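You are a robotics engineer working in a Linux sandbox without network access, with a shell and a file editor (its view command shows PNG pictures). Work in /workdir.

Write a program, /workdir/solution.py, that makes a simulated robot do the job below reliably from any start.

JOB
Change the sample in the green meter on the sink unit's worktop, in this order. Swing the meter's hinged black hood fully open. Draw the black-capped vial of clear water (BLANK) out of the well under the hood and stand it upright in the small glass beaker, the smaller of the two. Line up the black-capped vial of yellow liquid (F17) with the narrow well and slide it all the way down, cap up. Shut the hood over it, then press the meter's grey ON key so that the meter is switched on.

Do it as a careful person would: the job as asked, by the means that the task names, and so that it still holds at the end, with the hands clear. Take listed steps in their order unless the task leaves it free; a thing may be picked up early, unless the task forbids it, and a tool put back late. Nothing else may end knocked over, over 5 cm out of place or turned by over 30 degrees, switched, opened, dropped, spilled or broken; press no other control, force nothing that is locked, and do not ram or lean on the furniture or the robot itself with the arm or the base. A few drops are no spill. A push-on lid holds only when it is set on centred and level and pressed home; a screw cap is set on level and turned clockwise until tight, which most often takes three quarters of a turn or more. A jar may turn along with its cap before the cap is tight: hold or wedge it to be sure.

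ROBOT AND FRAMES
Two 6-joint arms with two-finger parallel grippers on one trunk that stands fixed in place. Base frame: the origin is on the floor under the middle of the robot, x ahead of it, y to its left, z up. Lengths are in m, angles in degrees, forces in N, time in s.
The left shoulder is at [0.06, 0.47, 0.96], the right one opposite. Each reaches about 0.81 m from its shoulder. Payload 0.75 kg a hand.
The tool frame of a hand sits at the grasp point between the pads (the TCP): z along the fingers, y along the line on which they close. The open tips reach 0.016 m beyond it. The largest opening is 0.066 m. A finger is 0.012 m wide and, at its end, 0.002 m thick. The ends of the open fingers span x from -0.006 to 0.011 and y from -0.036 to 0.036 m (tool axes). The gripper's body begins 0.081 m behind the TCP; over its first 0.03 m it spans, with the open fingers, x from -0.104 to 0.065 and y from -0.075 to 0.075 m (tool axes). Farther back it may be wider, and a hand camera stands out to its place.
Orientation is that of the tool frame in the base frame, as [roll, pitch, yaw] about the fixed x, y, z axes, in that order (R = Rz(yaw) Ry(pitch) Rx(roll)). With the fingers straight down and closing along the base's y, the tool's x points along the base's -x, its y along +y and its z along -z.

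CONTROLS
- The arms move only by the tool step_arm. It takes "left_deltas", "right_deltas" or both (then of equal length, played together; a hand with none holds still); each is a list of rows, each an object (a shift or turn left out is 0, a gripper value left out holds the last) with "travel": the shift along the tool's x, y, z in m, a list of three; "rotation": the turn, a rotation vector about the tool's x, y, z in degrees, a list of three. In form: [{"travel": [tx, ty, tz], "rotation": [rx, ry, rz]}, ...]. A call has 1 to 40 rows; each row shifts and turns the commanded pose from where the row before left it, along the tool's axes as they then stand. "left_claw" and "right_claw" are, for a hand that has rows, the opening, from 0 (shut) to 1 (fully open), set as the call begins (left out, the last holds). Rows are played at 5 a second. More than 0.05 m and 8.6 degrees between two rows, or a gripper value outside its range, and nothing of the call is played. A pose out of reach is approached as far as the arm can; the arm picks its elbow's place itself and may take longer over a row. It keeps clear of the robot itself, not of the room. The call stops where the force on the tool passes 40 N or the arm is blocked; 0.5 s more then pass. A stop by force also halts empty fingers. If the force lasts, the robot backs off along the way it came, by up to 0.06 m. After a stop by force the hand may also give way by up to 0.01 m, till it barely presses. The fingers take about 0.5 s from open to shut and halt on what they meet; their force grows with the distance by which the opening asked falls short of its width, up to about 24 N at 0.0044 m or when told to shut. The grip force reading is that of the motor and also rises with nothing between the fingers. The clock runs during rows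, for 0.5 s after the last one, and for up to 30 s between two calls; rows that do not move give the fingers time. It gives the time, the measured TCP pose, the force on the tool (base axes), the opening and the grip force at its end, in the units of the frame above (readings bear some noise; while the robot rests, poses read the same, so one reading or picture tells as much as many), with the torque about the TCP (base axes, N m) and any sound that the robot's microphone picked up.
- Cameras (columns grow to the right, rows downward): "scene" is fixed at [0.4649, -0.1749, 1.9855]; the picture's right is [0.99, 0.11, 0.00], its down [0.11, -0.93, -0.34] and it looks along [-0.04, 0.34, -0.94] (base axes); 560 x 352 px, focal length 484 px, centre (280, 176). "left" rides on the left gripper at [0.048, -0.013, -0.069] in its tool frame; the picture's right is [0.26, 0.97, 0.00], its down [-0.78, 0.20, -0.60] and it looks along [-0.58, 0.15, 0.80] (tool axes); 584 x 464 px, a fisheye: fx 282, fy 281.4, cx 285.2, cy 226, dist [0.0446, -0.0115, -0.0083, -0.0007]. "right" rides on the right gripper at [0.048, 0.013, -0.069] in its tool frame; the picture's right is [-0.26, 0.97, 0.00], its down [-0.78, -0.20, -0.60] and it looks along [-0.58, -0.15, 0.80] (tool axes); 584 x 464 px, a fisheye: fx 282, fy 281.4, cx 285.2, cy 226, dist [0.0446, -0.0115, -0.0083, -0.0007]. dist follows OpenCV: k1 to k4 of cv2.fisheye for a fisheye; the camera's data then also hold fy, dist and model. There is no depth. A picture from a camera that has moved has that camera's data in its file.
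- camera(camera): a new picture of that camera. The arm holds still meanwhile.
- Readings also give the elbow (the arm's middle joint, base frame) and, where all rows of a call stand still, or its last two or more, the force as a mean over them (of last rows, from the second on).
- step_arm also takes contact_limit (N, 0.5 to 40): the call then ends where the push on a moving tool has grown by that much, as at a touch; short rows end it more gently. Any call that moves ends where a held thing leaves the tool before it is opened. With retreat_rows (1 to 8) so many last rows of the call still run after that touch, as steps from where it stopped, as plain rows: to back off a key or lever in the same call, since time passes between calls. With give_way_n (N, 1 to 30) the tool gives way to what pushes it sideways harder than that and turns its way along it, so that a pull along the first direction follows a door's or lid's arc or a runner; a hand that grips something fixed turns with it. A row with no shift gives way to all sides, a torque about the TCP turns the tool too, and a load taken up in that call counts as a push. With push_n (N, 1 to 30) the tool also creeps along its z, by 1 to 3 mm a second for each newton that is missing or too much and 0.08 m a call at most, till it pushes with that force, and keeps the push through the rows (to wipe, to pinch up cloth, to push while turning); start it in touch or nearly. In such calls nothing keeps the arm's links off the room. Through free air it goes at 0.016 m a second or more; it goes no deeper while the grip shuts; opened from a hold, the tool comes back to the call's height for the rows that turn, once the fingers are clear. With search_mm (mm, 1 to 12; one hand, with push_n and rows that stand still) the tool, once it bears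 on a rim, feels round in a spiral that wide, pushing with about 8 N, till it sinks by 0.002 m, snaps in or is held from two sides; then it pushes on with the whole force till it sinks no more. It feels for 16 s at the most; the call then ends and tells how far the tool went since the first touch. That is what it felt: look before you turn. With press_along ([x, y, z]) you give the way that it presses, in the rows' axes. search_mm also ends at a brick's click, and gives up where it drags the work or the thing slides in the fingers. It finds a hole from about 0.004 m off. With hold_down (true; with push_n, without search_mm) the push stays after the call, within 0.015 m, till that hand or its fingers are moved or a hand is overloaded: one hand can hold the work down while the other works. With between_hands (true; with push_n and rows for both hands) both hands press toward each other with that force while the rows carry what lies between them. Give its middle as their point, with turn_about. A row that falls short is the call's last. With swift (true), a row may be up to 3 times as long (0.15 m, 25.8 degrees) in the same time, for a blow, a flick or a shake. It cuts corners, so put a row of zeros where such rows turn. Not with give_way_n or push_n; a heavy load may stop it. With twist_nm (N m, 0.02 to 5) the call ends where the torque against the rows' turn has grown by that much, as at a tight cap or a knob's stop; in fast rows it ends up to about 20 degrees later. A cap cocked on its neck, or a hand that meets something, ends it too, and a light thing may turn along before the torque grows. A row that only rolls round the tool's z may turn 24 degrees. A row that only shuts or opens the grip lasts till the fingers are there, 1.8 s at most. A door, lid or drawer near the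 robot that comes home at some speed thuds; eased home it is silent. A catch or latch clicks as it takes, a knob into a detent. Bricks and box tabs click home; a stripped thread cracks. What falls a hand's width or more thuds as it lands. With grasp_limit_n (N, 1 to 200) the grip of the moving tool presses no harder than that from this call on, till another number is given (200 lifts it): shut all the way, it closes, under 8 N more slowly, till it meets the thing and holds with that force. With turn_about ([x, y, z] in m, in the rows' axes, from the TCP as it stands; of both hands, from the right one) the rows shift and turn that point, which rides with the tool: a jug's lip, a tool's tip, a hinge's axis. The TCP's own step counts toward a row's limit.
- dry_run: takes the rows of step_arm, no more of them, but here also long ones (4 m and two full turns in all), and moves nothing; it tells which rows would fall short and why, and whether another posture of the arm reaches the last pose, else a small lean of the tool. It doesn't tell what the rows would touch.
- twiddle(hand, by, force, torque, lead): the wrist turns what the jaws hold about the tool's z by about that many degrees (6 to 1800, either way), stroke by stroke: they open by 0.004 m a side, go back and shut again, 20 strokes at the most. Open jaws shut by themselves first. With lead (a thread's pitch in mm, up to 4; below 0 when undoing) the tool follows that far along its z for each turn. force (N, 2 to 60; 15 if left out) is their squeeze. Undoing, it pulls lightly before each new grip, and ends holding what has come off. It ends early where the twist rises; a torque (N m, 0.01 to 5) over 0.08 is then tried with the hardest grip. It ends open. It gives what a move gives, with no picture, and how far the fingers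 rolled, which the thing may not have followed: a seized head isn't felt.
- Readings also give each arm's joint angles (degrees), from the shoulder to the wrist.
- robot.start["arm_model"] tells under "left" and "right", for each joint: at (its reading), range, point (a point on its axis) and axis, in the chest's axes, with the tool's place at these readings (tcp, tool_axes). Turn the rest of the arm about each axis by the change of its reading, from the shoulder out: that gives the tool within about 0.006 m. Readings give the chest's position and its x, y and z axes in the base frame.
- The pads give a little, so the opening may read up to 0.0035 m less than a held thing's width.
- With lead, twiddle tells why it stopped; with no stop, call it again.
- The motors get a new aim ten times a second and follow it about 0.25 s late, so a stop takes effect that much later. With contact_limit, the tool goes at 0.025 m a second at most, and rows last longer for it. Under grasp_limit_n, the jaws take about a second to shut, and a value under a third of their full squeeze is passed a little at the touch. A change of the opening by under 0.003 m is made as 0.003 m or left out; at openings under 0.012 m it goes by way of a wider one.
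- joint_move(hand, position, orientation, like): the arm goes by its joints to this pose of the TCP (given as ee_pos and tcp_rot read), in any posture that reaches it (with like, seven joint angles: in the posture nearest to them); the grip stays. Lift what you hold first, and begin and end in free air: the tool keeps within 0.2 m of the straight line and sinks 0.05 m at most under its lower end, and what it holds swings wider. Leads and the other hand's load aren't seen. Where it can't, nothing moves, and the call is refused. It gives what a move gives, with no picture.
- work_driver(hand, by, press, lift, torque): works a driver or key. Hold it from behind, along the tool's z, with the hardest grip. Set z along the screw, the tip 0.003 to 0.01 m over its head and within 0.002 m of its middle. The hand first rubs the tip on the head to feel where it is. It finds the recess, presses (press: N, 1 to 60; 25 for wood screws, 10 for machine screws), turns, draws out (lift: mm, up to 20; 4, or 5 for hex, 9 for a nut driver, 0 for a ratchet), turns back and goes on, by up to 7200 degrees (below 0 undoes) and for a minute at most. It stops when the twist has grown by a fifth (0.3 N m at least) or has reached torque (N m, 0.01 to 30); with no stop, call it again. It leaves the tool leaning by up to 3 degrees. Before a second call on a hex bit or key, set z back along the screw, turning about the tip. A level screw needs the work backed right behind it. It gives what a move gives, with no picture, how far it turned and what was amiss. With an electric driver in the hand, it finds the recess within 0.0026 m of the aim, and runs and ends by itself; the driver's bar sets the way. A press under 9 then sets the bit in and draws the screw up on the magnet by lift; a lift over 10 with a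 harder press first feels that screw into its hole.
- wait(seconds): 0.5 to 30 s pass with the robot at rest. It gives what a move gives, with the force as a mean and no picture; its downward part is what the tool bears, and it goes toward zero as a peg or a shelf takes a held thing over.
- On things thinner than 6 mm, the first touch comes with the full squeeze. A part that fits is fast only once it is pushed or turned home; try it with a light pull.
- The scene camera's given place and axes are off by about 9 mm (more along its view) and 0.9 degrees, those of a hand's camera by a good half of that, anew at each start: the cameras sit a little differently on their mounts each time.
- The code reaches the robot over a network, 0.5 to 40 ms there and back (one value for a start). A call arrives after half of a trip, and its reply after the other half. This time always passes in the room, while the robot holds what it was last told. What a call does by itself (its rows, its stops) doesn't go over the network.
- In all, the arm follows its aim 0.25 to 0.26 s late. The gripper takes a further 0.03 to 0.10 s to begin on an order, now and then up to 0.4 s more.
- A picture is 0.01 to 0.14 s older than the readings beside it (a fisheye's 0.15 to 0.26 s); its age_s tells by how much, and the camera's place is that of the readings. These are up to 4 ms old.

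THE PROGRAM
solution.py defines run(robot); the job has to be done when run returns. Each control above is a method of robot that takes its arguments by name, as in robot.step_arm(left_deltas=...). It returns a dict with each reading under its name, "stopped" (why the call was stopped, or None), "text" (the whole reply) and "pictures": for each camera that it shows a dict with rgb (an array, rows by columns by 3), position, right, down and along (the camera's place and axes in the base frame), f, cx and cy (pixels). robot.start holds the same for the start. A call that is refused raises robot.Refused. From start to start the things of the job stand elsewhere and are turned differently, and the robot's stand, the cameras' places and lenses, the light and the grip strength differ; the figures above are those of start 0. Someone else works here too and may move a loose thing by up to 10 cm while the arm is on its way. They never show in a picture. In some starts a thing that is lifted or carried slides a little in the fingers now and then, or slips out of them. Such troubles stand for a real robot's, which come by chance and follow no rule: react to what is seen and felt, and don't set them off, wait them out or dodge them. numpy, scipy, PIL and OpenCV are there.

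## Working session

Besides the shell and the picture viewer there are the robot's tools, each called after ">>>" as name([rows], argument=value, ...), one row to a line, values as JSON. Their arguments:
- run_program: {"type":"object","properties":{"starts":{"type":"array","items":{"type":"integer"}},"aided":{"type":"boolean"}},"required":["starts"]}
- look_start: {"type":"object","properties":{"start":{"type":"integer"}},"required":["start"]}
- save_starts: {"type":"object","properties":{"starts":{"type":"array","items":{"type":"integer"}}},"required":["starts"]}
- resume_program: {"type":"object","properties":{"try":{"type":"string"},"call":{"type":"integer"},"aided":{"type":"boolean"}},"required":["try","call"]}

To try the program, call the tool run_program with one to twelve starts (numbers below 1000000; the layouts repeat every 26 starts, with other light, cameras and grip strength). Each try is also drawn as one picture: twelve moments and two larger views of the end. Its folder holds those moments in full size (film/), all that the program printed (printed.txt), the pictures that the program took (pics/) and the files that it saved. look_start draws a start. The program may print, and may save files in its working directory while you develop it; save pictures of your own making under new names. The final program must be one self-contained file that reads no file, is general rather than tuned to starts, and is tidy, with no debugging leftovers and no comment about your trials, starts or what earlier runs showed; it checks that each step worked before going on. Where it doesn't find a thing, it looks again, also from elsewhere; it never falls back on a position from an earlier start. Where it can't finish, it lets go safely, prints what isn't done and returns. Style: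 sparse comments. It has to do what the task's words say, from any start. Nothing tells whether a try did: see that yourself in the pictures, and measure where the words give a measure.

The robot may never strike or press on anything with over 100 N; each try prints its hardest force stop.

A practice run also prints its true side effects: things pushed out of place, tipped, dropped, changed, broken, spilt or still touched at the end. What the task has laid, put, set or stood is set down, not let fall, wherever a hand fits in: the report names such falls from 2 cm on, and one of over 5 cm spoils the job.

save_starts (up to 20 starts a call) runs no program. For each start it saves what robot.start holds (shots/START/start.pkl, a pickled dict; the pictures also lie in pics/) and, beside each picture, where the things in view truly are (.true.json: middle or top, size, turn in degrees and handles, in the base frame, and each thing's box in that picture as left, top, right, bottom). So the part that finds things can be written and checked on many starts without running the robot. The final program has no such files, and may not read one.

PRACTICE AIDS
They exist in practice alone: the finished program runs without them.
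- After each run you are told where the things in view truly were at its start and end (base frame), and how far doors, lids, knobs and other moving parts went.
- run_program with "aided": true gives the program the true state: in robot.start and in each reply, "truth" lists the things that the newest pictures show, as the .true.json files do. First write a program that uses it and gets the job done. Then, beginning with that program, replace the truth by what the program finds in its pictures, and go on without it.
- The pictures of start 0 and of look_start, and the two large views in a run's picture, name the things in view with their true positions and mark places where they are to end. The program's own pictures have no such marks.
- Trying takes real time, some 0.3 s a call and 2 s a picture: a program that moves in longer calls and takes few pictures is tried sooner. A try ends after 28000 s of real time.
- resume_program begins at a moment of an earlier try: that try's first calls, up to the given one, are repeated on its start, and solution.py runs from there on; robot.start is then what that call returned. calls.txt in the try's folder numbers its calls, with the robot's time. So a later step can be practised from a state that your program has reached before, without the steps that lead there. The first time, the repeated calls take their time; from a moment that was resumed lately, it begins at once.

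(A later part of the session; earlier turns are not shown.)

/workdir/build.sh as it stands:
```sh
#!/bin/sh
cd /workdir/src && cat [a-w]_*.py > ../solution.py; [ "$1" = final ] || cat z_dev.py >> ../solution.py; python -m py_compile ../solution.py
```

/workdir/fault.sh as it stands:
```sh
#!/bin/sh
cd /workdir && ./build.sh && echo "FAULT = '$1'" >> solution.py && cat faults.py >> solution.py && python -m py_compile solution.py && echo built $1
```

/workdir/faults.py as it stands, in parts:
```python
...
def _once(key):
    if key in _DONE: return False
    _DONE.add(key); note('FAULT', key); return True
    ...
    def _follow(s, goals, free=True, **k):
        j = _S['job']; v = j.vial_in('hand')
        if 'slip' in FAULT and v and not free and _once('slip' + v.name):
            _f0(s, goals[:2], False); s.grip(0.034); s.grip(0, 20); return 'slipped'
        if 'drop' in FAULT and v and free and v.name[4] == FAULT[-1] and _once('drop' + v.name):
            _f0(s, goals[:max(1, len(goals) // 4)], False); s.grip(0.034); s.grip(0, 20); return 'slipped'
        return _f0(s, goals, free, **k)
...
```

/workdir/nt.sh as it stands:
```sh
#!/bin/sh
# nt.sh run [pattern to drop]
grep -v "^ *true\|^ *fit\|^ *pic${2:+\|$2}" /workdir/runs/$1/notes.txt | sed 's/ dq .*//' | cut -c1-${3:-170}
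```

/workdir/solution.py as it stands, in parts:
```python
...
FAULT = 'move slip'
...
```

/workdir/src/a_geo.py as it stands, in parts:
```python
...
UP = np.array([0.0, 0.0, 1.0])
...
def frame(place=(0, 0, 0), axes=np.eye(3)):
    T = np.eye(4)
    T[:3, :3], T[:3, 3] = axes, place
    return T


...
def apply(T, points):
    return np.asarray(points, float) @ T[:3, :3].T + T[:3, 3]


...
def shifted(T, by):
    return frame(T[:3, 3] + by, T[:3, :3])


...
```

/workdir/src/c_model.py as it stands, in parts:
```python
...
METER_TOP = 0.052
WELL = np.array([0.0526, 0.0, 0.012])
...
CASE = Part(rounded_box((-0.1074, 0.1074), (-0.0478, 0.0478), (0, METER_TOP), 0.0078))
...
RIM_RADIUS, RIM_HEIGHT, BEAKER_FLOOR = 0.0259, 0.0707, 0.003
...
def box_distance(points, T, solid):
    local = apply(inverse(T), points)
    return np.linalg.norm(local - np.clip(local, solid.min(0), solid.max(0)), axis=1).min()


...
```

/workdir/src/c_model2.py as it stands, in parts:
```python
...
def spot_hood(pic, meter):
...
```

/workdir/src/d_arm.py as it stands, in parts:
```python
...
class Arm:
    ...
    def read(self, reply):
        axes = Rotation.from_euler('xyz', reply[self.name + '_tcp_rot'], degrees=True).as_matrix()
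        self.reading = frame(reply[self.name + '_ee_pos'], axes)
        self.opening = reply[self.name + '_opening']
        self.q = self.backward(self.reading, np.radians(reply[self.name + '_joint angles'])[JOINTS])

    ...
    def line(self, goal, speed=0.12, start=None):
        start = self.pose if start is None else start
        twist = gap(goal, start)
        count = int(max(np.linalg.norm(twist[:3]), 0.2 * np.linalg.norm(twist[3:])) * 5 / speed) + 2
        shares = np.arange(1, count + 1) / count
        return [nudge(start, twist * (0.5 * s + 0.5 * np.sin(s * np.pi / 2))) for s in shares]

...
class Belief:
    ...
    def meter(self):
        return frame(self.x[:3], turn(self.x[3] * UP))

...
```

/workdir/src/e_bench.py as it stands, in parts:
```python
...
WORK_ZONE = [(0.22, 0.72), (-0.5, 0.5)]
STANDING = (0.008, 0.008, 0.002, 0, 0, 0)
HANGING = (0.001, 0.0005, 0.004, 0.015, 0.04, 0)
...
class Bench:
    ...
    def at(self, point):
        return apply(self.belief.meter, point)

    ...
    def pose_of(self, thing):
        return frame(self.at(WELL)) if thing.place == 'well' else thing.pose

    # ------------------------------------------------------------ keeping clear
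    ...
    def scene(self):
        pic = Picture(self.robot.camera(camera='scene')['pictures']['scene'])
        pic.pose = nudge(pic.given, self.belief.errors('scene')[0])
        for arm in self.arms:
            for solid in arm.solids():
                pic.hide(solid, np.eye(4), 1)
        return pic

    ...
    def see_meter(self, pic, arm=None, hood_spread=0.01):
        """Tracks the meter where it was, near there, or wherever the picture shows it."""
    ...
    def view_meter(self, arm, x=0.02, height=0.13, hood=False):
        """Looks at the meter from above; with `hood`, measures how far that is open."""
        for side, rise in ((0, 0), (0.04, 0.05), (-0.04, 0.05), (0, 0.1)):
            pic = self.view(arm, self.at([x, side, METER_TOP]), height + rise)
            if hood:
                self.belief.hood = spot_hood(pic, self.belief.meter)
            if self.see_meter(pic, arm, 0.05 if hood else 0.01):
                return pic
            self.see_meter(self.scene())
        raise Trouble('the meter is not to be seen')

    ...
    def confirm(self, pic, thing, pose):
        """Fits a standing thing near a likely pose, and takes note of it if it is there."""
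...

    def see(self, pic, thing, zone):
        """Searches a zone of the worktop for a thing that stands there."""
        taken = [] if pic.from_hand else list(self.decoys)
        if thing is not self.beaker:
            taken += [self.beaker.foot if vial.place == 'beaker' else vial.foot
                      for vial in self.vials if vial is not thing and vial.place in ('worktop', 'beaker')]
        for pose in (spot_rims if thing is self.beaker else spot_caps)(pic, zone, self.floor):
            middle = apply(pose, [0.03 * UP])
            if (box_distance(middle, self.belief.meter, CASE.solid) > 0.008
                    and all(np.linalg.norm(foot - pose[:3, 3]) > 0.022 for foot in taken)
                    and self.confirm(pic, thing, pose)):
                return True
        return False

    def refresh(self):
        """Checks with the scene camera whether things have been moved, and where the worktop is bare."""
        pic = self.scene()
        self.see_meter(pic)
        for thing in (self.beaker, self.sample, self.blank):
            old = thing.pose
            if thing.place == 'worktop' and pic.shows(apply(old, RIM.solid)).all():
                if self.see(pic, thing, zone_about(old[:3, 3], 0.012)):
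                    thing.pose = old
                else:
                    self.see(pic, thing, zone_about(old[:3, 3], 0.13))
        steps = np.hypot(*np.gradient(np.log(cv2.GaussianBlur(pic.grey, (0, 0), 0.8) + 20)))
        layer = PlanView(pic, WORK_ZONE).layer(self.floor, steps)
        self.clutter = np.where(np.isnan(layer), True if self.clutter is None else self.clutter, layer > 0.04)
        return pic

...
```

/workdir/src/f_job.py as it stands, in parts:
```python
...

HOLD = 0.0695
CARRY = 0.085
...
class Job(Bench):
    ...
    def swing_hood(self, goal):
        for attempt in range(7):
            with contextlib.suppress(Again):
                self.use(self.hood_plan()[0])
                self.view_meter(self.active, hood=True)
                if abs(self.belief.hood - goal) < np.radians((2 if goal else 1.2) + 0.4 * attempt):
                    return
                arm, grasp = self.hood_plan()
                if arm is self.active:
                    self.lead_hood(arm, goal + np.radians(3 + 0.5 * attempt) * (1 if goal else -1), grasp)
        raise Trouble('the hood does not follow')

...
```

>>> run_program(starts=[246,254])

```text
start 246: the program ran to its end; ended at 295 s after 210 calls; force stops 0; side effects: none; picture: runs/023_start246/film.png
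truly, at the start (base frame, m): meter hood middle [0.518, -0.121, 0.99], turned to -0.0 degrees (shut 0.0, open 100.0); small beaker middle [0.413, -0.273, 0.946], turned -17.0 degrees; sample vial middle [0.5, -0.271, 0.945], turned 90.0 degrees; meter well top [0.52, -0.121, 0.922], turned 0.0 degrees; meter power key middle [0.385, -0.101, 0.963], slid to -0.0 (shut 0.0, open 0.002); meter read key middle [0.385, -0.141, 0.963], slid to -0.0 (shut 0.0, open 0.002); vial cap middle [0.5, -0.271, 0.977], turned 90.0 degrees; sponge middle [0.4, -0.5, 0.926]; turbidity meter middle [0.467, -0.121, 0.936], turned 0.0 degrees; dish cloth middle [0.534, 0.403, 0.851], its own corners [[0.665, 0.279, 0.851], [0.662, 0.517, 0.853], [0.419, 0.518, 0.851], [0.422, 0.281, 0.852]], 100% lying open; waste jug middle [0.66, -0.471, 0.982], turned 100.0 degrees
truly, at the end (base frame, m): meter hood middle [0.519, -0.123, 0.99], turned to 0.0 degrees (shut 0.0, open 100.0); sample vial middle [0.415, -0.269, 0.948], turned 86.0 degrees; small beaker middle [0.413, -0.271, 0.946], turned -14.0 degrees; meter well top [0.522, -0.123, 0.922], turned 2.0 degrees; meter power key middle [0.386, -0.107, 0.963], slid to -0.0 (shut 0.0, open 0.002); sponge middle [0.4, -0.5, 0.926]; vial cap middle [0.415, -0.269, 0.98], turned 86.0 degrees; waste jug middle [0.66, -0.471, 0.982], turned 100.0 degrees; dish cloth middle [0.534, 0.403, 0.851], its own corners [[0.665, 0.279, 0.851], [0.662, 0.517, 0.853], [0.419, 0.518, 0.851], [0.422, 0.281, 0.852]], 100% lying open; meter read key middle [0.387, -0.147, 0.963], slid to -0.0 (shut 0.0, open 0.002); turbidity meter middle [0.469, -0.125, 0.936], turned 2.0 degrees
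truly, parts that move: meter hood turns from 0 (shut) to 100 (open) degrees: -0 at the start, -0 to 100 on the way, 0 at the end; meter power key slides from 0 (shut) to 2 (open) mm: -0 at the start, -0 to 2 on the way, -0 at the end; meter read key slides from 0 (shut) to 2 (open) mm: -0 at the start, -0 to -0 on the way, -0 at the end; top sink unit drawer slides from 0 (shut) to 475 (open) mm: 0 at the start, 0 to 0 on the way, 0 at the end; second sink unit drawer slides from 0 (shut) to 475 (open) mm: 0 at the start, 0 to 0 on the way, 0 at the end

start 254: the program ran to its end; ended at 290 s after 203 calls; force stops 0; side effects: none; picture: runs/023_start254/film.png
truly, at the start (base frame, m): meter hood middle [0.518, 0.209, 0.99], turned to -0.0 degrees (shut 0.0, open 100.0); small beaker middle [0.37, -0.058, 0.946], turned -47.0 degrees; sample vial middle [0.5, 0.059, 0.945], turned 90.0 degrees; meter power key middle [0.385, 0.229, 0.963], slid to -0.0 (shut 0.0, open 0.002); meter read key middle [0.385, 0.189, 0.963], slid to -0.0 (shut 0.0, open 0.002); turbidity meter middle [0.467, 0.209, 0.936], turned 0.0 degrees; vial cap middle [0.5, 0.059, 0.977], turned 90.0 degrees; sponge middle [0.4, -0.15, 0.926]
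truly, at the end (base frame, m): meter hood middle [0.518, 0.209, 0.99], turned to -0.0 degrees (shut 0.0, open 100.0); small beaker middle [0.37, -0.058, 0.946], turned -47.0 degrees; meter power key middle [0.385, 0.231, 0.963], slid to -0.0 (shut 0.0, open 0.002); meter read key middle [0.385, 0.191, 0.963], slid to -0.0 (shut 0.0, open 0.002); turbidity meter middle [0.468, 0.21, 0.936], turned -1.0 degrees; sponge middle [0.4, -0.15, 0.926]; tap spout middle [0.75, -0.502, 1.182], turned to 0.0 degrees (shut 0.0, open 60.0); vial cap middle [0.374, -0.062, 0.98], turned 71.0 degrees
truly, parts that move: meter hood turns from 0 (shut) to 100 (open) degrees: -0 at the start, -0 to 100 on the way, -0 at the end; meter power key slides from 0 (shut) to 2 (open) mm: -0 at the start, -0 to 2 on the way, -0 at the end; meter read key slides from 0 (shut) to 2 (open) mm: -0 at the start, -0 to -0 on the way, -0 at the end; tap spout turns from 0 (shut) to 60 (open) degrees: 0 at the start, 0 to 0 on the way, 0 at the end; top sink unit drawer slides from 0 (shut) to 475 (open) mm: 0 at the start, 0 to 0 on the way, 0 at the end; second sink unit drawer slides from 0 (shut) to 475 (open) mm: 0 at the start, 0 to 0 on the way, 0 at the end
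```

```bash
cd /workdir && for r in 023_start246 023_start254; do echo == $r; grep "^ *> \|FAULT\|!!\|TEXT\|whereabouts" runs/$r/notes.txt | grep -v "refresh\|view_meter" | sed 's/^ *//; s/#.*//' | cut -c1-70 | tr '\n' '|'; echo; grep -B3 -A4 "grip (0.03[08]*,)" runs/$r/notes.txt | grep -v "^ *pic" | cut -c1-150 | sed 's/err.*//'; done
```

```text
== 023_start246
> survey ()  |> swing_hood (1.745)  |> calibrate (right)  |FAULT hood|> lead_hood (right, 1.798, (0, 50, 55))  |!! lead_hood Again()|> lead_hood (right, 1.806, (0, 50, 55))  |!! lead_hood Again()|> lead_hood (right, 1.815, (0, 50, 55))  |> bring (the BLANK vial, beaker)  |> locate (right, the small beaker)  |> pick (right, 30, the BLANK vial)  |FAULT slipthe BLANK vial|!! look Again()|!! pick Again()|> recover (the BLANK vial)  |whereabouts -> True BLANK vial well [ 515.3 -122.6  944.7]|> locate (right, the small beaker)  |> pick (right, 35, the BLANK vial)  |FAULT beaker|> put (right, the BLANK vial, (beaker, None))  |> locate (right, the small beaker)  |!! put Again()|> put (right, the BLANK vial, (beaker, None))  |whereabouts -> True BLANK vial beaker [ 408.5 -267.9  912.5]|> bring (the F17 vial, well)  |> locate (right, the F17 vial)  |FAULT sample|> pick (right, 30, the F17 vial)  |!! pick Again()|> locate (right, the F17 vial)  |> pick (right, 30, the F17 vial)  |FAULT slipthe F17 vial|!! look Again()|!! pick Again()|> recover (the F17 vial)  |whereabouts -> True F17 vial worktop [ 493.2 -271.5  908.2]|> locate (right, the F17 vial)  |> pick (right, 30, the F17 vial)  |FAULT well|> put (right, the F17 vial, (well, None))  |!! put Again()|> put (right, the F17 vial, (well, None))  |whereabouts -> True F17 vial well [500.6 -99.9 921.3]|> swing_hood (0)  |> lead_hood (right, -0.05236, (0, 50, 55))  |> switch_on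 ()  |FAULT key|> press_key (right, 10, 0.004)  |!! press_key Again()|> press_key (right, 10, 0.0047)  |TEXT ['heard: click']|> finish ()  |
      fit pic42 [38] [38] 1.00 x [-0.09  0.    0.04  0.36  1.78 -0.  ] 
    in_hand [ 3.   0.2 70.3] 34.5
    grip (0.03,) 0.0305 0.1
    mv r 4 [ 411.3 -269.8 1012.2] miss [-0.06  0.43 -1.27 -0.25  0.31  0.24] F [5.7, 4.5, -4.1] op 0.0305 
    fit pic43 [2] [42] 0.05 x [ 0.07  1.68 -0.15 -0.14  0.54 -0.  ] 
    mv r 4 [ 399.6 -275.9 1031.9] miss [ 0.16  0.68  0.07  0.08 -0.19  0.01] F [3.7, 1.3, -7.4] op 0.0305 
--
      fit pic74 [23, 5] [32, 39] 0.39 x [ 0.75 -0.12 -4.97  0.94 76.78 -0.  ] 
      fit pic74 [2, 1] [36, 35] 0.04 x [ 0.07 -0.23  2.32 -0.03 -1.95  0.  ] 
    in_hand [ 0.3  0.1 66.5] 29.2
    grip (0.038,) 0.0381 0.0
    mv r 4 [ 498.8 -101.5 1015.3] miss [ 0.29 -0.16  1.02 -0.08  0.01 -0.02] F [1.2, 2.9, -8.3] op 0.0381 
    fit pic75 [4] [50] 0.08 x [-0.37 -1.4  -0.69 -3.93  1.96  0.  ] 
    mv r 4 [ 489.9 -109.4 1038.5] miss [-0.05  0.97  0.01  0.03  0.15  0.03] F [14.6, 10.6, 1.4] op 0.0381 
== 023_start254
> survey ()  |> swing_hood (1.745)  |> calibrate (left)  |FAULT hood|> lead_hood (left, 1.798, (0, 50, 50))  |!! lead_hood Again()|> lead_hood (left, 1.806, (0, 50, 50))  |!! lead_hood Again()|> lead_hood (left, 1.815, (0, 50, 50))  |> bring (the BLANK vial, beaker)  |> locate (left, the small beaker)  |> pick (left, 40, the BLANK vial)  |FAULT slipthe BLANK vial|!! look Again()|!! pick Again()|> recover (the BLANK vial)  |whereabouts -> True BLANK vial well [523.5 218.3 947.3]|> locate (left, the small beaker)  |> pick (left, 40, the BLANK vial)  |FAULT beaker|> put (left, the BLANK vial, (beaker, None))  |> locate (left, the small beaker)  |!! put Again()|> put (left, the BLANK vial, (beaker, None))  |whereabouts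 -> True BLANK vial beaker [381.6 -57.8 915.2]|> bring (the F17 vial, well)  |> locate (left, the F17 vial)  |FAULT sample|> pick (left, 40, the F17 vial)  |!! pick Again()|> locate (left, the F17 vial)  |> pick (left, 40, the F17 vial)  |FAULT slipthe F17 vial|!! look Again()|!! pick Again()|> recover (the F17 vial)  |whereabouts -> True F17 vial worktop [507.   62.2 910.6]|> locate (left, the F17 vial)  |> pick (left, 40, the F17 vial)  |FAULT well|> put (left, the F17 vial, (well, None))  |!! put Again()|> put (left, the F17 vial, (well, None))  |whereabouts -> True F17 vial well [527.8 212.2 922.9]|> swing_hood (0)  |> lead_hood (left, -0.05236, (0, 50, 50))  |> switch_on ()  |FAULT key|> press_key (left, 10, 0.004)  |!! press_key Again()|> press_key (left, 10, 0.0047)  |TEXT ['heard: click']|> finish ()  |
      fit pic39 [39] [39] 1.00 x [-0.07 -0.02  0.03  1.17  1.92 -0.  ] 
    in_hand [ 1.8 -0.1 69.6] 39.7
    grip (0.03,) 0.0296 0.0
    mv l 4 [ 380.   -56.8 1017.7] miss [-0.56  0.38  2.08 -0.1  -0.01 -0.12] F [-2.1, 3.1, -8.8] op 0.0296 
    fit pic40 [1] [52] 0.02 x [-0.43  0.24 -0.66 -1.08 -1.98 -0.  ] 
    mv l 4 [ 369.8  -44.6 1038.6] miss [ 0.35  0.37 -1.3   0.14  0.05  0.11] F [10.6, -21.1, 2.0] op 0.0296 
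--
      fit pic68 [19, 3] [40, 48] 0.25 x [-0.21 -0.06 -3.38 11.7  36.78 -0.  ] 
      fit pic68 [4, 0] [49, 44] 0.04 x [ 0.57 -0.37  0.68  2.63  2.13  0.  ] 
    in_hand [ 2.2  0.  68.5] 38.7
    grip (0.038,) 0.0384 0.1
    mv l 4 [ 525.5  213.  1018.5] miss [ 0.31 -0.2   0.34 -0.27  0.02  0.03] F [0.1, 0.3, -9.3] op 0.0384 
    fit pic69 [11] [56] 0.20 x [  0.22   0.78   1.48 -43.53 -10.71  -0.  ] 
    mv l 4 [ 512.4  220.4 1038. ] miss [ 0.34  0.25  0.51  0.   -0.05  0.18] F [14.2, -7.6, 0.3] op 0.0384 
```

```bash
cd /workdir && sed -n '/FAULT hood/,/> bring/p' runs/023_start254/notes.txt | grep -v "^ *pic" | sed 's/err.*//; s/rest.*//' | cut -c1-175 | head -60
```

```text
  FAULT hood
  > lead_hood (left, 1.798, (0, 50, 50))  #11
    grip (0.05,) 0.05 0.0
    mv l 5 [ 412.8  280.  1037.3] miss [-0.59 -3.32  0.98 -0.72 -0.34 -0.01] F [11.9, -7.7, 1.4] op 0.05 
      fit pic5 [0, 1, 0, 0, 1, 0, 0] [73, 87, 0, 15, 27, 93, 0] 0.01 sur 1 x [-1.41  0.59 -2.5   0.01  3.63 -6.43  0.01] 
      fit pic5 [0, 2, 0, 0, 0, 9, 0] [79, 107, 0, 29, 26, 85, 0] 0.03 sur 15 x [ -4.69   3.71  -9.49   6.84  10.71 -10.25   5.89] 
    track False meter [443.99 275.48 910.7   -8.26] hood -0.0 dq [-0.17  0.12 -0.22 -1.26 -0.6  -1.78] 
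    !! lead_hood Again()
  hood_plan -> (left, (0, 50, 50))
  > view_meter (left) {'hood': True} #14
    mv l 5 [ 427.8  290.2 1092.7] miss [-1.37  1.13 -1.24 -0.1   0.49  0.21] F [-12.5, 4.8, -9.0] op 0.05 
        fit pic6 [1, 4, 0, 0, 0, 5, 0] [68, 42, 0, 0, 43, 82, 0] 0.04 sur 0 x [  0.72  -0.1    0.83  -1.96  -0.02   1.09 -11.37] 
      track False meter [443.99 275.48 910.7   -8.26] hood 25.0 dq [-0.17  0.12 -0.22 -1.26 -0.6  -1.78] 
        fit pic6 [1, 3, 0, 0, 0, 6, 0] [69, 42, 0, 0, 43, 84, 0] 0.04 sur 0 x [  1.56  -0.51   0.02   0.43  -0.2   10.18 -11.45] 
        fit pic6 [2, 5, 4, 0, 26, 2, 0] [84, 60, 18, 20, 39, 34, 0] 0.15 sur 16 x [-36.93  36.98  -1.83   2.36   2.6  137.04   4.04] 
      track False meter [443.99 275.48 910.7   -8.26] hood 25.0 dq [-0.17  0.12 -0.22 -1.26 -0.6  -1.78] 
        fit pic6 [77, 54, 23, 19, 24, 7, 0] [90, 54, 23, 19, 39, 34, 0] 0.79 sur 0 x [ 0.44  1.84  0.04 -3.58 -0.07 -6.98 52.56] 
      track True meter [473.62 214.48 910.67   0.42] hood 28.0 dq [-0.13  0.14 -0.24 -1.2  -0.66 -1.7 ] 
    see_meter -> True
  hood_plan -> (left, (0, 50, 50))
  > lead_hood (left, 1.806, (0, 50, 50))  #16
    grip (0.05,) 0.05 0.1
    mv l 6 [ 471.5  214.5 1078.4] miss [0.04 0.69 0.35 0.11 0.26 0.07] F [-9.6, 10.6, -5.7] op 0.05 
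      fit pic7 [32, 0, 0, 0, 18, 30, 0] [37, 0, 0, 0, 41, 82, 17] 0.45 sur 1 x [ 0.61  1.64 -1.08  4.93  4.04  1.79  7.71] 
    track True meter [473.06 216.21 910.38   0.33] hood 28.0 dq [-0.5  -0.1   0.14 -0.94 -0.76 -2.2 ] 
    mv l 4 [ 491.8  216.3 1059.5] miss [ 0.37 -0.43 -0.09 -0.37  0.28  0.11] F [-11.1, 8.2, -2.2] op 0.05 
      fit pic8 [30, 0, 0, 0, 17, 41, 1] [40, 0, 0, 0, 45, 94, 23] 0.44 sur 0 x [ 0.11  0.11  0.25  1.39 -0.31 -0.2   8.29] 
    track False meter [473.06 216.21 910.38   0.33] hood 28.0 dq [-0.5  -0.1   0.14 -0.94 -0.76 -2.2 ] 
    !! lead_hood Again()
  hood_plan -> (left, (0, 50, 50))
  > view_meter (left) {'hood': True} #21
    mv l 6 [ 458.5  236.5 1092.4] miss [-0.78  0.95 -0.78  0.28 -0.27  0.03] F [-13.2, 6.6, -9.4] op 0.05 
        fit pic9 [70, 50, 0, 0, 28, 51, 0] [70, 50, 0, 0, 29, 91, 0] 0.83 sur 1 x [-0.73 -0.73 -0.01  0.2  -1.58  0.25 -1.82] 
      track True meter [472.93 216.91 910.72   0.32] hood -0.1 dq [-0.51 -0.22  0.23 -0.94 -0.74 -2.22] 
    see_meter -> True
  hood_plan -> (left, (0, 50, 50))
  > lead_hood (left, 1.815, (0, 50, 50))  #23
    grip (0.05,) 0.05 0.0
    mv l 6 [ 441.3  216.7 1037.2] miss [ 0.65 -1.88  1.77 -0.36 -0.09 -0.  ] F [3.0, 0.0, 4.3] op 0.05 
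      fit pic10 [72, 77, 0, 6, 26, 56, 0] [72, 77, 0, 6, 27, 96, 0] 0.85 sur 1 x [ 0.83  1.11 -0.16  1.3   1.84 -0.49 -0.66] 
    track True meter [471.33 217.64 910.71   0.35] hood -0.1 dq [-0.54 -0.53  0.6  -0.9  -0.78 -2.25] 
    mv l 4 [ 462.7  217.6 1021.2] miss [ 0.15  0.2  -1.17 -0.03  0.29  0.14] F [-11.5, 9.0, -2.6] op 0.05 
      fit pic11 [71, 91, 0, 0, 27, 67, 0] [71, 91, 0, 0, 27, 103, 0] 0.88 sur 1 x [ -0.03   0.41  -0.45   0.8    1.26   0.2  -18.15] 
    track True meter [471.95 217.1  910.48   0.29] hood -0.1 dq [-0.56 -0.37  0.46 -0.88 -0.78 -2.31] 
    mv l 3 [ 473.1  217.1 1014.1] miss [ 0.71 -0.31  0.98 -0.01 -0.03 -0.14] F [-9.5, 6.3, -0.2] op 0.05 
    grip (0, 6, 3) 0.0359 6.3
    mv l 30 [ 606.9  217.8 1062.7] miss [ 0.32  1.36  2.94  0.03 -0.19  0.23] F [-16.2, 9.0, -1.8] op 0.0359 
    mv l 12 [ 616.   217.8 1057. ] miss [-0.77  0.75  4.39 -0.01 -0.49  0.25] F [-16.3, 9.8, 0.6] op 0.0359 
    grip (0.05,) 0.05 0.1
    mv l 3 [ 613.6  216.9 1072.7] miss [-0.9  -0.74 -1.89 -0.1   0.47  0.09] F [7.9, -4.9, -2.3] op 0.05 
    mv l 2 [ 597.5  216.2 1083.8] miss [ 0.48 -0.32 -0.14  0.07 -0.2  -0.02] F [19.3, -12.4, 3.5] op 0.05 
  hood_plan -> (left, (0, 50, 50))
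  > view_meter (left) {'hood': True} #35
    mv l 6 [ 457.4  237.4 1092.5] miss [-0.16 -0.88 -2.25  0.42  0.19  0.14] F [15.5, -10.2, 5.3] op 0.05 
        fit pic12 [85, 48, 0, 0, 59, 36, 13] [100, 48, 0, 0, 74, 47, 13] 0.85 sur 1 x [-1.25 -2.11  0.25  0.47 -3.5   7.9  -5.15] 
      track True meter [472.84 219.17 910.7   -0.16] hood 99.7 dq [-0.59 -0.44  0.51 -0.89 -0.81 -2.36] 
    see_meter -> True
> bring (the BLANK vial, beaker)  #37
```

```bash
cd /workdir && python - <<'EOF'
p='src/e_bench.py'; s=open(p).read()
s=s.replace("""            if self.see_meter(pic, arm, 0.05 if hood else 0.01):
                return pic
            self.see_meter(self.scene())
""","""            if not self.see_meter(pic, arm, 0.05 if hood else 0.01):
                self.see_meter(self.scene())
            elif not hood or abs(spot_hood(pic, self.belief.meter) - self.belief.hood) < 0.15:
                return pic
""")
open(p,'w').write(s)
EOF
./fault.sh "dropF"
```

```text
built dropF
```

>>> run_program(starts=[253,261])

```text
start 253: the program ran to its end; ended at 220 s after 148 calls; force stops 0; side effects: none; picture: runs/024_start253/film.png
truly, at the start (base frame, m): meter hood middle [0.441, 0.2, 0.99], turned to -0.0 degrees (shut 0.0, open 100.0); small beaker middle [0.352, -0.035, 0.946], turned 94.0 degrees; sample vial middle [0.423, 0.05, 0.945], turned 90.0 degrees; meter power key middle [0.308, 0.22, 0.963], slid to -0.0 (shut 0.0, open 0.002); meter read key middle [0.308, 0.18, 0.963], slid to -0.0 (shut 0.0, open 0.002); turbidity meter middle [0.39, 0.2, 0.936], turned 0.0 degrees; vial cap middle [0.423, 0.05, 0.977], turned 90.0 degrees; sponge middle [0.4, -0.25, 0.926]
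truly, at the end (base frame, m): meter hood middle [0.441, 0.2, 0.991], turned to 0.6 degrees (shut 0.0, open 100.0); sample vial middle [0.354, -0.038, 0.948], turned 77.0 degrees; small beaker middle [0.352, -0.035, 0.946], turned 94.0 degrees; meter power key middle [0.308, 0.221, 0.963], slid to -0.0 (shut 0.0, open 0.002); sponge middle [0.4, -0.25, 0.926]; turbidity meter middle [0.391, 0.2, 0.936], turned 0.0 degrees; meter read key middle [0.308, 0.181, 0.963], slid to -0.0 (shut 0.0, open 0.002); dish cloth middle [0.534, 0.653, 0.851], its own corners [[0.665, 0.529, 0.851], [0.662, 0.767, 0.853], [0.419, 0.768, 0.851], [0.422, 0.531, 0.852]], 100% lying open; tap spout middle [0.75, -0.602, 1.182], turned to 0.0 degrees (shut 0.0, open 60.0); waste jug middle [0.583, -0.15, 0.982], turned 100.0 degrees; jar lid middle [0.743, 0.37, 0.966], turned 90.0 degrees
truly, parts that move: meter hood turns from 0 (shut) to 100 (open) degrees: -0 at the start, -0 to 100 on the way, 0.6 at the end; meter power key slides from 0 (shut) to 2 (open) mm: -0 at the start, -0 to 2 on the way, -0 at the end; meter read key slides from 0 (shut) to 2 (open) mm: -0 at the start, -0 to -0 on the way, -0 at the end; tap spout turns from 0 (shut) to 60 (open) degrees: 0 at the start, 0 to 0 on the way, 0 at the end; top sink unit drawer slides from 0 (shut) to 475 (open) mm: 0 at the start, 0 to 0 on the way, 0 at the end; second sink unit drawer slides from 0 (shut) to 475 (open) mm: 0 at the start, 0 to 0 on the way, 0 at the end

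start 261: the program ran to its end; ended at 216 s after 150 calls; force stops 0; side effects: none; picture: runs/024_start261/film.png
truly, at the start (base frame, m): meter hood middle [0.481, 0.3, 0.99], turned to -0.0 degrees (shut 0.0, open 100.0); small beaker middle [0.338, 0.051, 0.946], turned 11.0 degrees; sample vial middle [0.463, 0.15, 0.945], turned 90.0 degrees; meter power key middle [0.348, 0.32, 0.963], slid to -0.0 (shut 0.0, open 0.002); meter read key middle [0.348, 0.28, 0.963], slid to -0.0 (shut 0.0, open 0.002); turbidity meter middle [0.43, 0.3, 0.936], turned 0.0 degrees; vial cap middle [0.463, 0.15, 0.977], turned 90.0 degrees; sponge middle [0.4, -0.15, 0.926]
truly, at the end (base frame, m): meter hood middle [0.481, 0.3, 0.99], turned to -0.0 degrees (shut 0.0, open 100.0); sample vial middle [0.34, 0.049, 0.948], turned 56.0 degrees; small beaker middle [0.338, 0.051, 0.946], turned 11.0 degrees; meter power key middle [0.348, 0.32, 0.963], slid to -0.0 (shut 0.0, open 0.002); meter read key middle [0.348, 0.28, 0.963], slid to -0.0 (shut 0.0, open 0.002); turbidity meter middle [0.43, 0.3, 0.936], turned 0.0 degrees; sponge middle [0.4, -0.15, 0.926]; tap spout middle [0.75, -0.502, 1.182], turned to 0.0 degrees (shut 0.0, open 60.0)
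truly, parts that move: meter hood turns from 0 (shut) to 100 (open) degrees: -0 at the start, -0 to 100 on the way, -0 at the end; meter power key slides from 0 (shut) to 2 (open) mm: -0 at the start, -0 to 2 on the way, -0 at the end; meter read key slides from 0 (shut) to 2 (open) mm: -0 at the start, -0 to -0 on the way, -0 at the end; tap spout turns from 0 (shut) to 60 (open) degrees: 0 at the start, 0 to 0 on the way, 0 at the end; top sink unit drawer slides from 0 (shut) to 475 (open) mm: 0 at the start, 0 to 0 on the way, 0 at the end; second sink unit drawer slides from 0 (shut) to 475 (open) mm: 0 at the start, 0 to 0 on the way, 0 at the end
```

```bash
cd /workdir && for r in 024_start253 024_start261; do echo == $r; sh nt.sh $r "track True\|see_meter" 140 | sed -n '/FAULT/,/> pick/p' | head -24; done
```

```text
== 024_start253
    FAULT dropthe F17 vial
    mv l 2 [ 439.5   88.6 1069.5] miss [ 1.94 -0.38  0.44 -0.28 -0.11  0.01] F [13.9, -15.2, 6.4] op 0.0255 
    grip (0.034,) 0.0336 0.1
    grip (0, 20) 0.0 26.0
    !! put Again()
  > recover (the F17 vial)  #81
    mv l 3 [ 441.6   88.  1100.3] miss [ 0.02 -1.05 -0.95 -0.27 -0.16 -0.21] F [-9.9, 7.7, -7.6] op 0.0 
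    grip (0.066,) 0.0658 0.1
    mv l 3 [ 412.7  116.2 1089.5] miss [ 1.14  0.33  0.4  -0.15 -0.13  0.16] F [13.2, -12.3, 5.1] op 0.0658 
      confirm -> False F17 vial lost [440.9  87.9 990. ]
        confirm -> True F17 vial worktop [442.3  87.  908. ]
      see -> True F17 vial worktop [442.3  87.  908. ]
      see -> False small beaker worktop [362.2 -36.9 908.5]
    whereabouts -> True F17 vial worktop [442.3  87.  908. ]
  > refresh ()  #86
      confirm -> True small beaker worktop [361.9 -37.8 909.6]
    see -> True small beaker worktop [361.9 -37.8 909.6]
  plan -> (left, 30, (well, None)) F17 vial worktop [442.3  87.  908. ]
  > locate (left, the F17 vial)  #87
    mv l 2 [ 414.   115.3 1098.7] miss [-0.98  0.53 -1.2  -0.03  0.1   0.03] F [-10.7, 12.6, -10.2] op 0.0658 
      confirm -> True F17 vial worktop [442.2  87.  908. ]
    see -> True F17 vial worktop [442.2  87.  908. ]
  see -> False small beaker worktop [362.2 -36.9 908.5]
  plan -> (left, 30, (well, None)) F17 vial worktop [442.2  87.  908. ]
== 024_start261
    FAULT dropthe F17 vial
    mv l 2 [ 481.6  191.1 1065.4] miss [ 1.43  0.14 -1.76 -0.09 -0.09  0.14] F [16.4, -11.9, 6.3] op 0.0252 
    grip (0.034,) 0.0343 0.0
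    grip (0, 20) 0.0 16.8
    !! put Again()
  > recover (the F17 vial)  #77
    mv l 3 [ 482.9  191.8 1094.5] miss [-0.6   0.6  -1.7   0.07  0.08 -0.07] F [-13.5, 8.6, -9.0] op 0.0 
    grip (0.066,) 0.0661 0.3
    mv l 3 [ 448.4  213.5 1090.7] miss [ 2.27 -0.51 -0.83  0.03 -0.03  0.16] F [-14.7, 8.1, -8.1] op 0.0661 
      confirm -> False F17 vial lost [481.8 191.5 987.1]
        confirm -> True F17 vial worktop [482.3 191.3 910.1]
      see -> True F17 vial worktop [482.3 191.3 910.1]
      see -> False small beaker worktop [348.1  51.5 911.5]
    whereabouts -> True F17 vial worktop [482.3 191.3 910.1]
  > refresh ()  #82
      track False meter [441.3  298.38 910.78   0.01] hood 99.4
      track False meter [441.3  298.38 910.78   0.01] hood 99.4
      confirm -> True small beaker worktop [348.6  47.9 910.7]
    see -> True small beaker worktop [348.6  47.9 910.7]
  plan -> (left, 30, (well, None)) F17 vial worktop [482.3 191.3 910.1]
  > locate (left, the F17 vial)  #83
    mv l 3 [ 448.9  213.3 1100.8] miss [ 0.36 -1.44  0.57  0.23 -0.07 -0.12] F [15.9, -8.8, 8.7] op 0.0661 
      confirm -> True F17 vial worktop [482.9 191.1 910.1]
    see -> True F17 vial worktop [482.9 191.1 910.1]
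```

```bash
cd /workdir && python - <<'EOF'
p='src/e_bench.py'; s=open(p).read()
old=s[s.index('    def see(self, pic, thing, zone):'):s.index('    def refresh(self):')]
new='''    def see(self, pic, thing, zone):
        """Searches a zone for a thing that stands on the worktop; a vial may also have landed on the meter."""
        spot, levels = spot_rims, [0]
        taken = [] if pic.from_hand else list(self.decoys)
        if thing is not self.beaker:
            spot, levels = spot_caps, [0, METER_TOP] if pic.from_hand else [0]
            taken += [self.pose_of(vial)[:3, 3] for vial in self.vials if vial is not thing and vial.place in STANDS]
        for level in levels:
            for pose in spot(pic, zone, self.floor + level):
                on_meter = box_distance(apply(pose, [0.003 * UP]), self.belief.meter, CASE.solid) < 0.008
                if (on_meter == (level > 0) and all(np.linalg.norm((foot - pose[:3, 3])[:2]) > 0.022 for foot in taken)
                        and self.confirm(pic, thing, pose)):
                    return True
        return False

'''
s=s.replace(old,new)
s=s.replace('''STANDING = (0.008''','''STANDS = ('worktop', 'well', 'beaker')
STANDING = (0.008''')
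s=s.replace('''        return frame(self.at(WELL)) if thing.place == 'well' else thing.pose
''','''        if thing.place == 'well':
            return frame(self.at(WELL))
        return shifted(self.beaker.pose, BEAKER_FLOOR * UP) if thing.place == 'beaker' else thing.pose
''')
open(p,'w').write(s)
p='src/f_job.py'; s=open(p).read()
s=s.replace("HOLD = 0.0695","HOLD = 0.069")
s=s.replace("goal + np.radians(3 + 0.5 * attempt) * (1 if goal else -1)","goal + np.radians(2.5 if goal else -3.5) * (1 + 0.2 * attempt)")
open(p,'w').write(s)
p='faults.py'; s=open(p).read()
s=s.replace("""v and free and v.name[4] == FAULT[-1] and _once('drop' + v.name):
            _f0(s, goals[:max(1, len(goals) // 4)], False);""","""v and free and v.name[4] == FAULT[-1] and _once('drop' + v.name):
            _f0(s, s.line(shifted(s.pose, [-0.045, 0.012, 0]), 0.1) if FAULT[-1] == 'B' else goals[:max(1, len(goals) // 4)], False);""")
open(p,'w').write(s)
EOF
./fault.sh "stuck dropB"
```

```text
built stuck dropB
```

>>> run_program(starts=[253,252])

```text
start 253: the program ran to its end; ended at 281 s after 152 calls; force stops 0; side effects: none; picture: runs/025_start253/film.png
truly, at the start (base frame, m): meter hood middle [0.441, 0.2, 0.99], turned to -0.0 degrees (shut 0.0, open 100.0); small beaker middle [0.352, -0.035, 0.946], turned 94.0 degrees; sample vial middle [0.423, 0.05, 0.945], turned 90.0 degrees; meter power key middle [0.308, 0.22, 0.963], slid to -0.0 (shut 0.0, open 0.002); meter read key middle [0.308, 0.18, 0.963], slid to -0.0 (shut 0.0, open 0.002); turbidity meter middle [0.39, 0.2, 0.936], turned 0.0 degrees; vial cap middle [0.423, 0.05, 0.977], turned 90.0 degrees; sponge middle [0.4, -0.25, 0.926]
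truly, at the end (base frame, m): meter hood middle [0.517, 0.201, 1.01], turned to 100.0 degrees (shut 0.0, open 100.0); sample vial middle [0.439, 0.239, 0.975], turned 103.0 degrees; small beaker middle [0.352, -0.035, 0.946], turned 94.0 degrees; sample vial middle [0.423, 0.05, 0.945], turned 90.0 degrees; meter well top [0.443, 0.201, 0.922], turned 0.0 degrees; meter power key middle [0.308, 0.222, 0.963], slid to -0.0 (shut 0.0, open 0.002); vial cap middle [0.47, 0.248, 0.975], turned 103.0 degrees; sponge middle [0.4, -0.25, 0.926]; meter read key middle [0.308, 0.182, 0.963], slid to -0.0 (shut 0.0, open 0.002); turbidity meter middle [0.391, 0.202, 0.936], turned 0.0 degrees; dish cloth middle [0.534, 0.653, 0.851], its own corners [[0.665, 0.529, 0.851], [0.662, 0.767, 0.853], [0.419, 0.768, 0.851], [0.422, 0.531, 0.852]], 100% lying open; tap spout middle [0.75, -0.602, 1.182], turned to 0.0 degrees (shut 0.0, open 60.0); waste jug middle [0.583, -0.15, 0.982], turned 100.0 degrees; jar lid middle [0.743, 0.37, 0.966], turned 90.0 degrees
truly, parts that move: meter hood turns from 0 (shut) to 100 (open) degrees: -0 at the start, -0 to 100 on the way, 100 at the end; meter power key slides from 0 (shut) to 2 (open) mm: -0 at the start, -0 to -0 on the way, -0 at the end; meter read key slides from 0 (shut) to 2 (open) mm: -0 at the start, -0 to -0 on the way, -0 at the end; tap spout turns from 0 (shut) to 60 (open) degrees: 0 at the start, 0 to 0 on the way, 0 at the end; top sink unit drawer slides from 0 (shut) to 475 (open) mm: 0 at the start, 0 to 0 on the way, 0 at the end; second sink unit drawer slides from 0 (shut) to 475 (open) mm: 0 at the start, 0 to 0 on the way, 0 at the end
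Stopped: the BLANK vial is not to be found. Not done: stand the BLANK vial in the beaker, slide the F17 vial into the well, shut the hood, switch the meter on.

start 252: the program ran to its end; ended at 314 s after 205 calls; force stops 0; side effects: none; picture: runs/025_start252/film.png
truly, at the start (base frame, m): meter hood middle [0.568, 0.295, 0.99], turned to -0.0 degrees (shut 0.0, open 100.0); small beaker middle [0.419, 0.023, 0.946], turned -138.0 degrees; sample vial middle [0.55, 0.145, 0.945], turned 90.0 degrees; meter power key middle [0.435, 0.315, 0.963], slid to -0.0 (shut 0.0, open 0.002); meter read key middle [0.435, 0.275, 0.963], slid to -0.0 (shut 0.0, open 0.002); turbidity meter middle [0.517, 0.295, 0.936], turned 0.0 degrees; vial cap middle [0.55, 0.145, 0.977], turned 90.0 degrees; sponge middle [0.45, -0.2, 0.926]
truly, at the end (base frame, m): meter hood middle [0.644, 0.295, 1.01], turned to 100.0 degrees (shut 0.0, open 100.0); sample vial middle [0.527, 0.309, 0.997], turned 90.0 degrees; small beaker middle [0.419, 0.023, 0.946], turned -138.0 degrees; sample vial middle [0.55, 0.145, 0.945], turned 90.0 degrees; meter well top [0.57, 0.295, 0.922], turned 0.0 degrees; meter power key middle [0.435, 0.316, 0.963], slid to -0.0 (shut 0.0, open 0.002); vial cap middle [0.527, 0.309, 1.029], turned 90.0 degrees; meter read key middle [0.435, 0.276, 0.963], slid to -0.0 (shut 0.0, open 0.002); turbidity meter middle [0.518, 0.295, 0.936], turned 0.0 degrees; sponge middle [0.45, -0.2, 0.926]; vial cap middle [0.55, 0.145, 0.977], turned 90.0 degrees; dish cloth middle [0.584, 0.703, 0.851], its own corners [[0.715, 0.579, 0.851], [0.712, 0.817, 0.853], [0.469, 0.818, 0.851], [0.472, 0.581, 0.852]], 100% lying open
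truly, parts that move: meter hood turns from 0 (shut) to 100 (open) degrees: -0 at the start, -0 to 100 on the way, 100 at the end; meter power key slides from 0 (shut) to 2 (open) mm: -0 at the start, -0 to -0 on the way, -0 at the end; meter read key slides from 0 (shut) to 2 (open) mm: -0 at the start, -0 to -0 on the way, -0 at the end; tap spout turns from 0 (shut) to 60 (open) degrees: 0 at the start, 0 to 0 on the way, 0 at the end; top sink unit drawer slides from 0 (shut) to 475 (open) mm: 0 at the start, 0 to 0 on the way, 0 at the end; second sink unit drawer slides from 0 (shut) to 475 (open) mm: 0 at the start, 0 to 0 on the way, 0 at the end
Stopped: the BLANK vial does not get into the beaker. Not done: stand the BLANK vial in the beaker, slide the F17 vial into the well, shut the hood, switch the meter on.
```

```bash
cd /workdir && sed -n '/FAULT/,$p' runs/025_start252/notes.txt | grep -v "^ *pic\|see_meter" | sed 's/err.*//; s/ dq.*//' | cut -c1-150 | head -64
```

```text
    FAULT dropthe BLANK vial
    mv l 4 [ 515.1  308.4 1075.4] miss [ 0.52  0.34  1.94 -0.09 -0.56 -0.14] F [17.7, -5.3, 5.2] op 0.0255 
    grip (0.034,) 0.0336 0.0
    grip (0, 20) 0.0 12.3
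    !! put Again()
  > recover (the BLANK vial)  #48
    mv l 3 [ 514.7  308.5 1107.4] miss [-0.97  0.72  1.29  0.01 -0.22 -0.11] F [-14.3, 6.3, -9.9] op 0.0 
    grip (0.066,) 0.0657 0.2
    mv l 3 [ 480.5  320.8 1090.3] miss [ 0.39  0.22 -0.32 -0.13 -0.09 -0.01] F [-14.3, 5.0, -10.2] op 0.0657 
      fit pic16 [98, 67, 12, 7, 51, 44, 14] [115, 67, 12, 7, 71, 65, 14] 0.83 sur 0 x [-0.38 -0.09  0.33  0.08 -0.92  0.29  5.72] 
    track True meter [509.9  295.34 910.32   0.42] hood 99.5
        fit pic16 [11] [47] 0.23 x [-0.12  2.43 -0.05 -0.   -0.   -0.  ] 
      confirm -> False BLANK vial lost [518.2 307.5 998.6]
          fit pic16 [11] [44] 0.25 x [-0.82 -3.24 -0.41  0.    0.   -0.  ] 
        confirm -> False BLANK vial lost [518.2 307.5 998.6]
          fit pic16 [13] [52] 0.25 x [ 1.79  2.88  0.99 -0.    0.    0.  ] 
        confirm -> False BLANK vial lost [518.2 307.5 998.6]
          fit pic16 [9] [51] 0.18 x [1.89 1.87 1.09 0.   0.   0.  ] 
        confirm -> False BLANK vial lost [518.2 307.5 998.6]
          fit pic16 [8] [45] 0.18 x [-1.35  3.76  0.46  0.   -0.    0.  ] 
        confirm -> False BLANK vial lost [518.2 307.5 998.6]
      see -> False BLANK vial lost [518.2 307.5 998.6]
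    whereabouts -> False BLANK vial lost [518.2 307.5 998.6]
    mv l 5 [ 478.9  300.2 1130.3] miss [-0.31 -0.13 -0.29  0.01 -0.02 -0.09] F [-14.7, 8.1, -11.3] op 0.0657 
      fit pic17 [88, 57, 0, 13, 42, 45, 10] [102, 57, 0, 13, 65, 60, 11] 0.83 sur 1 x [-0.29  0.65  0.19 -0.9  -0.69 -1.1   2.92] 
    track True meter [509.7  295.15 910.5    0.43] hood 99.5
        fit pic17 [2] [39] 0.05 x [ 5.16  1.95  0.27 -0.    0.   -0.  ] 
      confirm -> False BLANK vial lost [518.2 307.5 998.6]
          fit pic17 [18] [33] 0.55 x [ 1.05 -3.5  -0.79 -0.    0.   -0.  ] 
        confirm -> True BLANK vial worktop [519.2 309.  961.7]
      see -> True BLANK vial worktop [519.2 309.  961.7]
      see -> False small beaker worktop [411.3  22.6 910.5]
    whereabouts -> True BLANK vial worktop [519.2 309.  961.7]
  > refresh ()  #55
        fit pic18 [29, 14, 20, 1, 19, 13, 0] [29, 14, 20, 1, 23, 17, 0] 0.92 sur 0 x [ 0.13  0.01 -0.31  0.1   0.14  0.23 -0.33] 
      track True meter [509.67 295.05 910.51   0.42] hood 99.5
        fit pic18 [19] [24] 0.79 x [ 0.39 -0.42 -0.08 -0.    0.    0.  ] 
      confirm -> True small beaker worktop [413.7  19.2 910.4]
    see -> True small beaker worktop [413.7  19.2 910.4]
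        fit pic18 [24] [24] 1.00 x [-0.91 -0.24 -0.09  0.    0.    0.  ] 
      confirm -> True F17 vial worktop [544.3 143.6 910.4]
    see -> True F17 vial worktop [544.3 143.6 910.4]
  plan -> (left, 30, (beaker, None)) BLANK vial worktop [519.2 309.  961.7]
  > locate (left, the small beaker)  #56
    mv l 10 [ 386.6   54.1 1101.2] miss [ 1.09 -1.04  0.01 -0.01 -0.3   0.09] F [-12.6, 17.9, -11.8] op 0.0657 
      fit pic19 [8, 0, 0, 0, 0, 0, 0] [14, 0, 0, 0, 0, 0, 0] 0.57 sur 1 x [ 1.16 -1.    0.29 -0.63 -2.43 -2.93  0.  ] 
    track False meter [509.67 295.05 910.51   0.42] hood 99.5
        fit pic19 [46] [53] 0.87 x [-0.08  0.62  0.23 -0.   -0.    0.  ] 
      confirm -> True small beaker worktop [410.2  22.2 910.7]
    see -> True small beaker worktop [410.2  22.2 910.7]
  > locate (left, the BLANK vial)  #58
    mv l 11 [ 481.5  322.2 1152.4] miss [-1.62 -1.11 -2.41  0.03  0.35  0.1 ] F [-12.7, 4.5, -12.8] op 0.0657 
      fit pic20 [61, 27, 0, 0, 50, 36, 11] [75, 27, 0, 0, 62, 55, 11] 0.80 sur 0 x [-0.17 -0.01  0.13  0.4  -1.46  0.92  5.04] 
    track True meter [509.75 295.21 910.58   0.41] hood 99.5
        fit pic20 [9] [33] 0.27 x [-2.62  0.35 -0.47  0.   -0.   -0.  ] 
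      confirm -> False BLANK vial worktop [519.2 309.  961.7]
        fit pic20 [7] [33] 0.21 x [-2.13  2.53 -0.28 -0.    0.   -0.  ] 
      confirm -> False BLANK vial worktop [519.2 309.  961.7]
    see -> False BLANK vial worktop [519.2 309.  961.7]
        fit pic20 [7] [24] 0.29 x [-2.4  -3.52 -0.18 -0.   -0.   -0.  ] 
      confirm -> False BLANK vial worktop [519.2 309.  961.7]
        fit pic20 [9] [33] 0.27 x [-2.62  0.35 -0.47  0.   -0.   -0.  ] 
      confirm -> False BLANK vial worktop [519.2 309.  961.7]
        fit pic20 [6] [21] 0.29 x [-0.06  3.17  0.03 -0.    0.   -0.  ] 
```

```bash
cd /workdir && ./fault.sh "stuck"
```

```text
built stuck
```

>>> run_program(starts=[252])

```text
start 252: the program ran to its end; ended at 125 s after 88 calls; force stops 0; side effects: none; picture: runs/026_start252/film.png
truly, at the start (base frame, m): meter hood middle [0.568, 0.295, 0.99], turned to -0.0 degrees (shut 0.0, open 100.0); small beaker middle [0.419, 0.023, 0.946], turned -138.0 degrees; sample vial middle [0.55, 0.145, 0.945], turned 90.0 degrees; meter power key middle [0.435, 0.315, 0.963], slid to -0.0 (shut 0.0, open 0.002); meter read key middle [0.435, 0.275, 0.963], slid to -0.0 (shut 0.0, open 0.002); turbidity meter middle [0.517, 0.295, 0.936], turned 0.0 degrees; vial cap middle [0.55, 0.145, 0.977], turned 90.0 degrees; sponge middle [0.45, -0.2, 0.926]
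truly, at the end (base frame, m): meter hood middle [0.644, 0.295, 1.01], turned to 99.8 degrees (shut 0.0, open 100.0); sample vial middle [0.419, 0.021, 0.948], turned 57.0 degrees; small beaker middle [0.419, 0.023, 0.946], turned -138.0 degrees; sample vial middle [0.456, 0.108, 0.945], turned 81.0 degrees; meter well top [0.57, 0.295, 0.922], turned 0.0 degrees; meter power key middle [0.435, 0.315, 0.963], slid to -0.0 (shut 0.0, open 0.002); meter read key middle [0.435, 0.275, 0.963], slid to -0.0 (shut 0.0, open 0.002); turbidity meter middle [0.517, 0.295, 0.936], turned 0.0 degrees; sponge middle [0.45, -0.2, 0.926]; vial cap middle [0.456, 0.108, 0.977], turned 81.0 degrees; dish cloth middle [0.584, 0.703, 0.851], its own corners [[0.715, 0.579, 0.851], [0.712, 0.817, 0.853], [0.469, 0.818, 0.851], [0.472, 0.581, 0.852]], 100% lying open
truly, parts that move: meter hood turns from 0 (shut) to 100 (open) degrees: -0 at the start, -0 to 100 on the way, 99.8 at the end; meter power key slides from 0 (shut) to 2 (open) mm: -0 at the start, -0 to -0 on the way, -0 at the end; meter read key slides from 0 (shut) to 2 (open) mm: -0 at the start, -0 to -0 on the way, -0 at the end; tap spout turns from 0 (shut) to 60 (open) degrees: 0 at the start, 0 to 0 on the way, 0 at the end; top sink unit drawer slides from 0 (shut) to 475 (open) mm: 0 at the start, 0 to 0 on the way, 0 at the end; second sink unit drawer slides from 0 (shut) to 475 (open) mm: 0 at the start, 0 to 0 on the way, 0 at the end
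Stopped: injected. Not done: slide the F17 vial into the well, shut the hood, switch the meter on.
```

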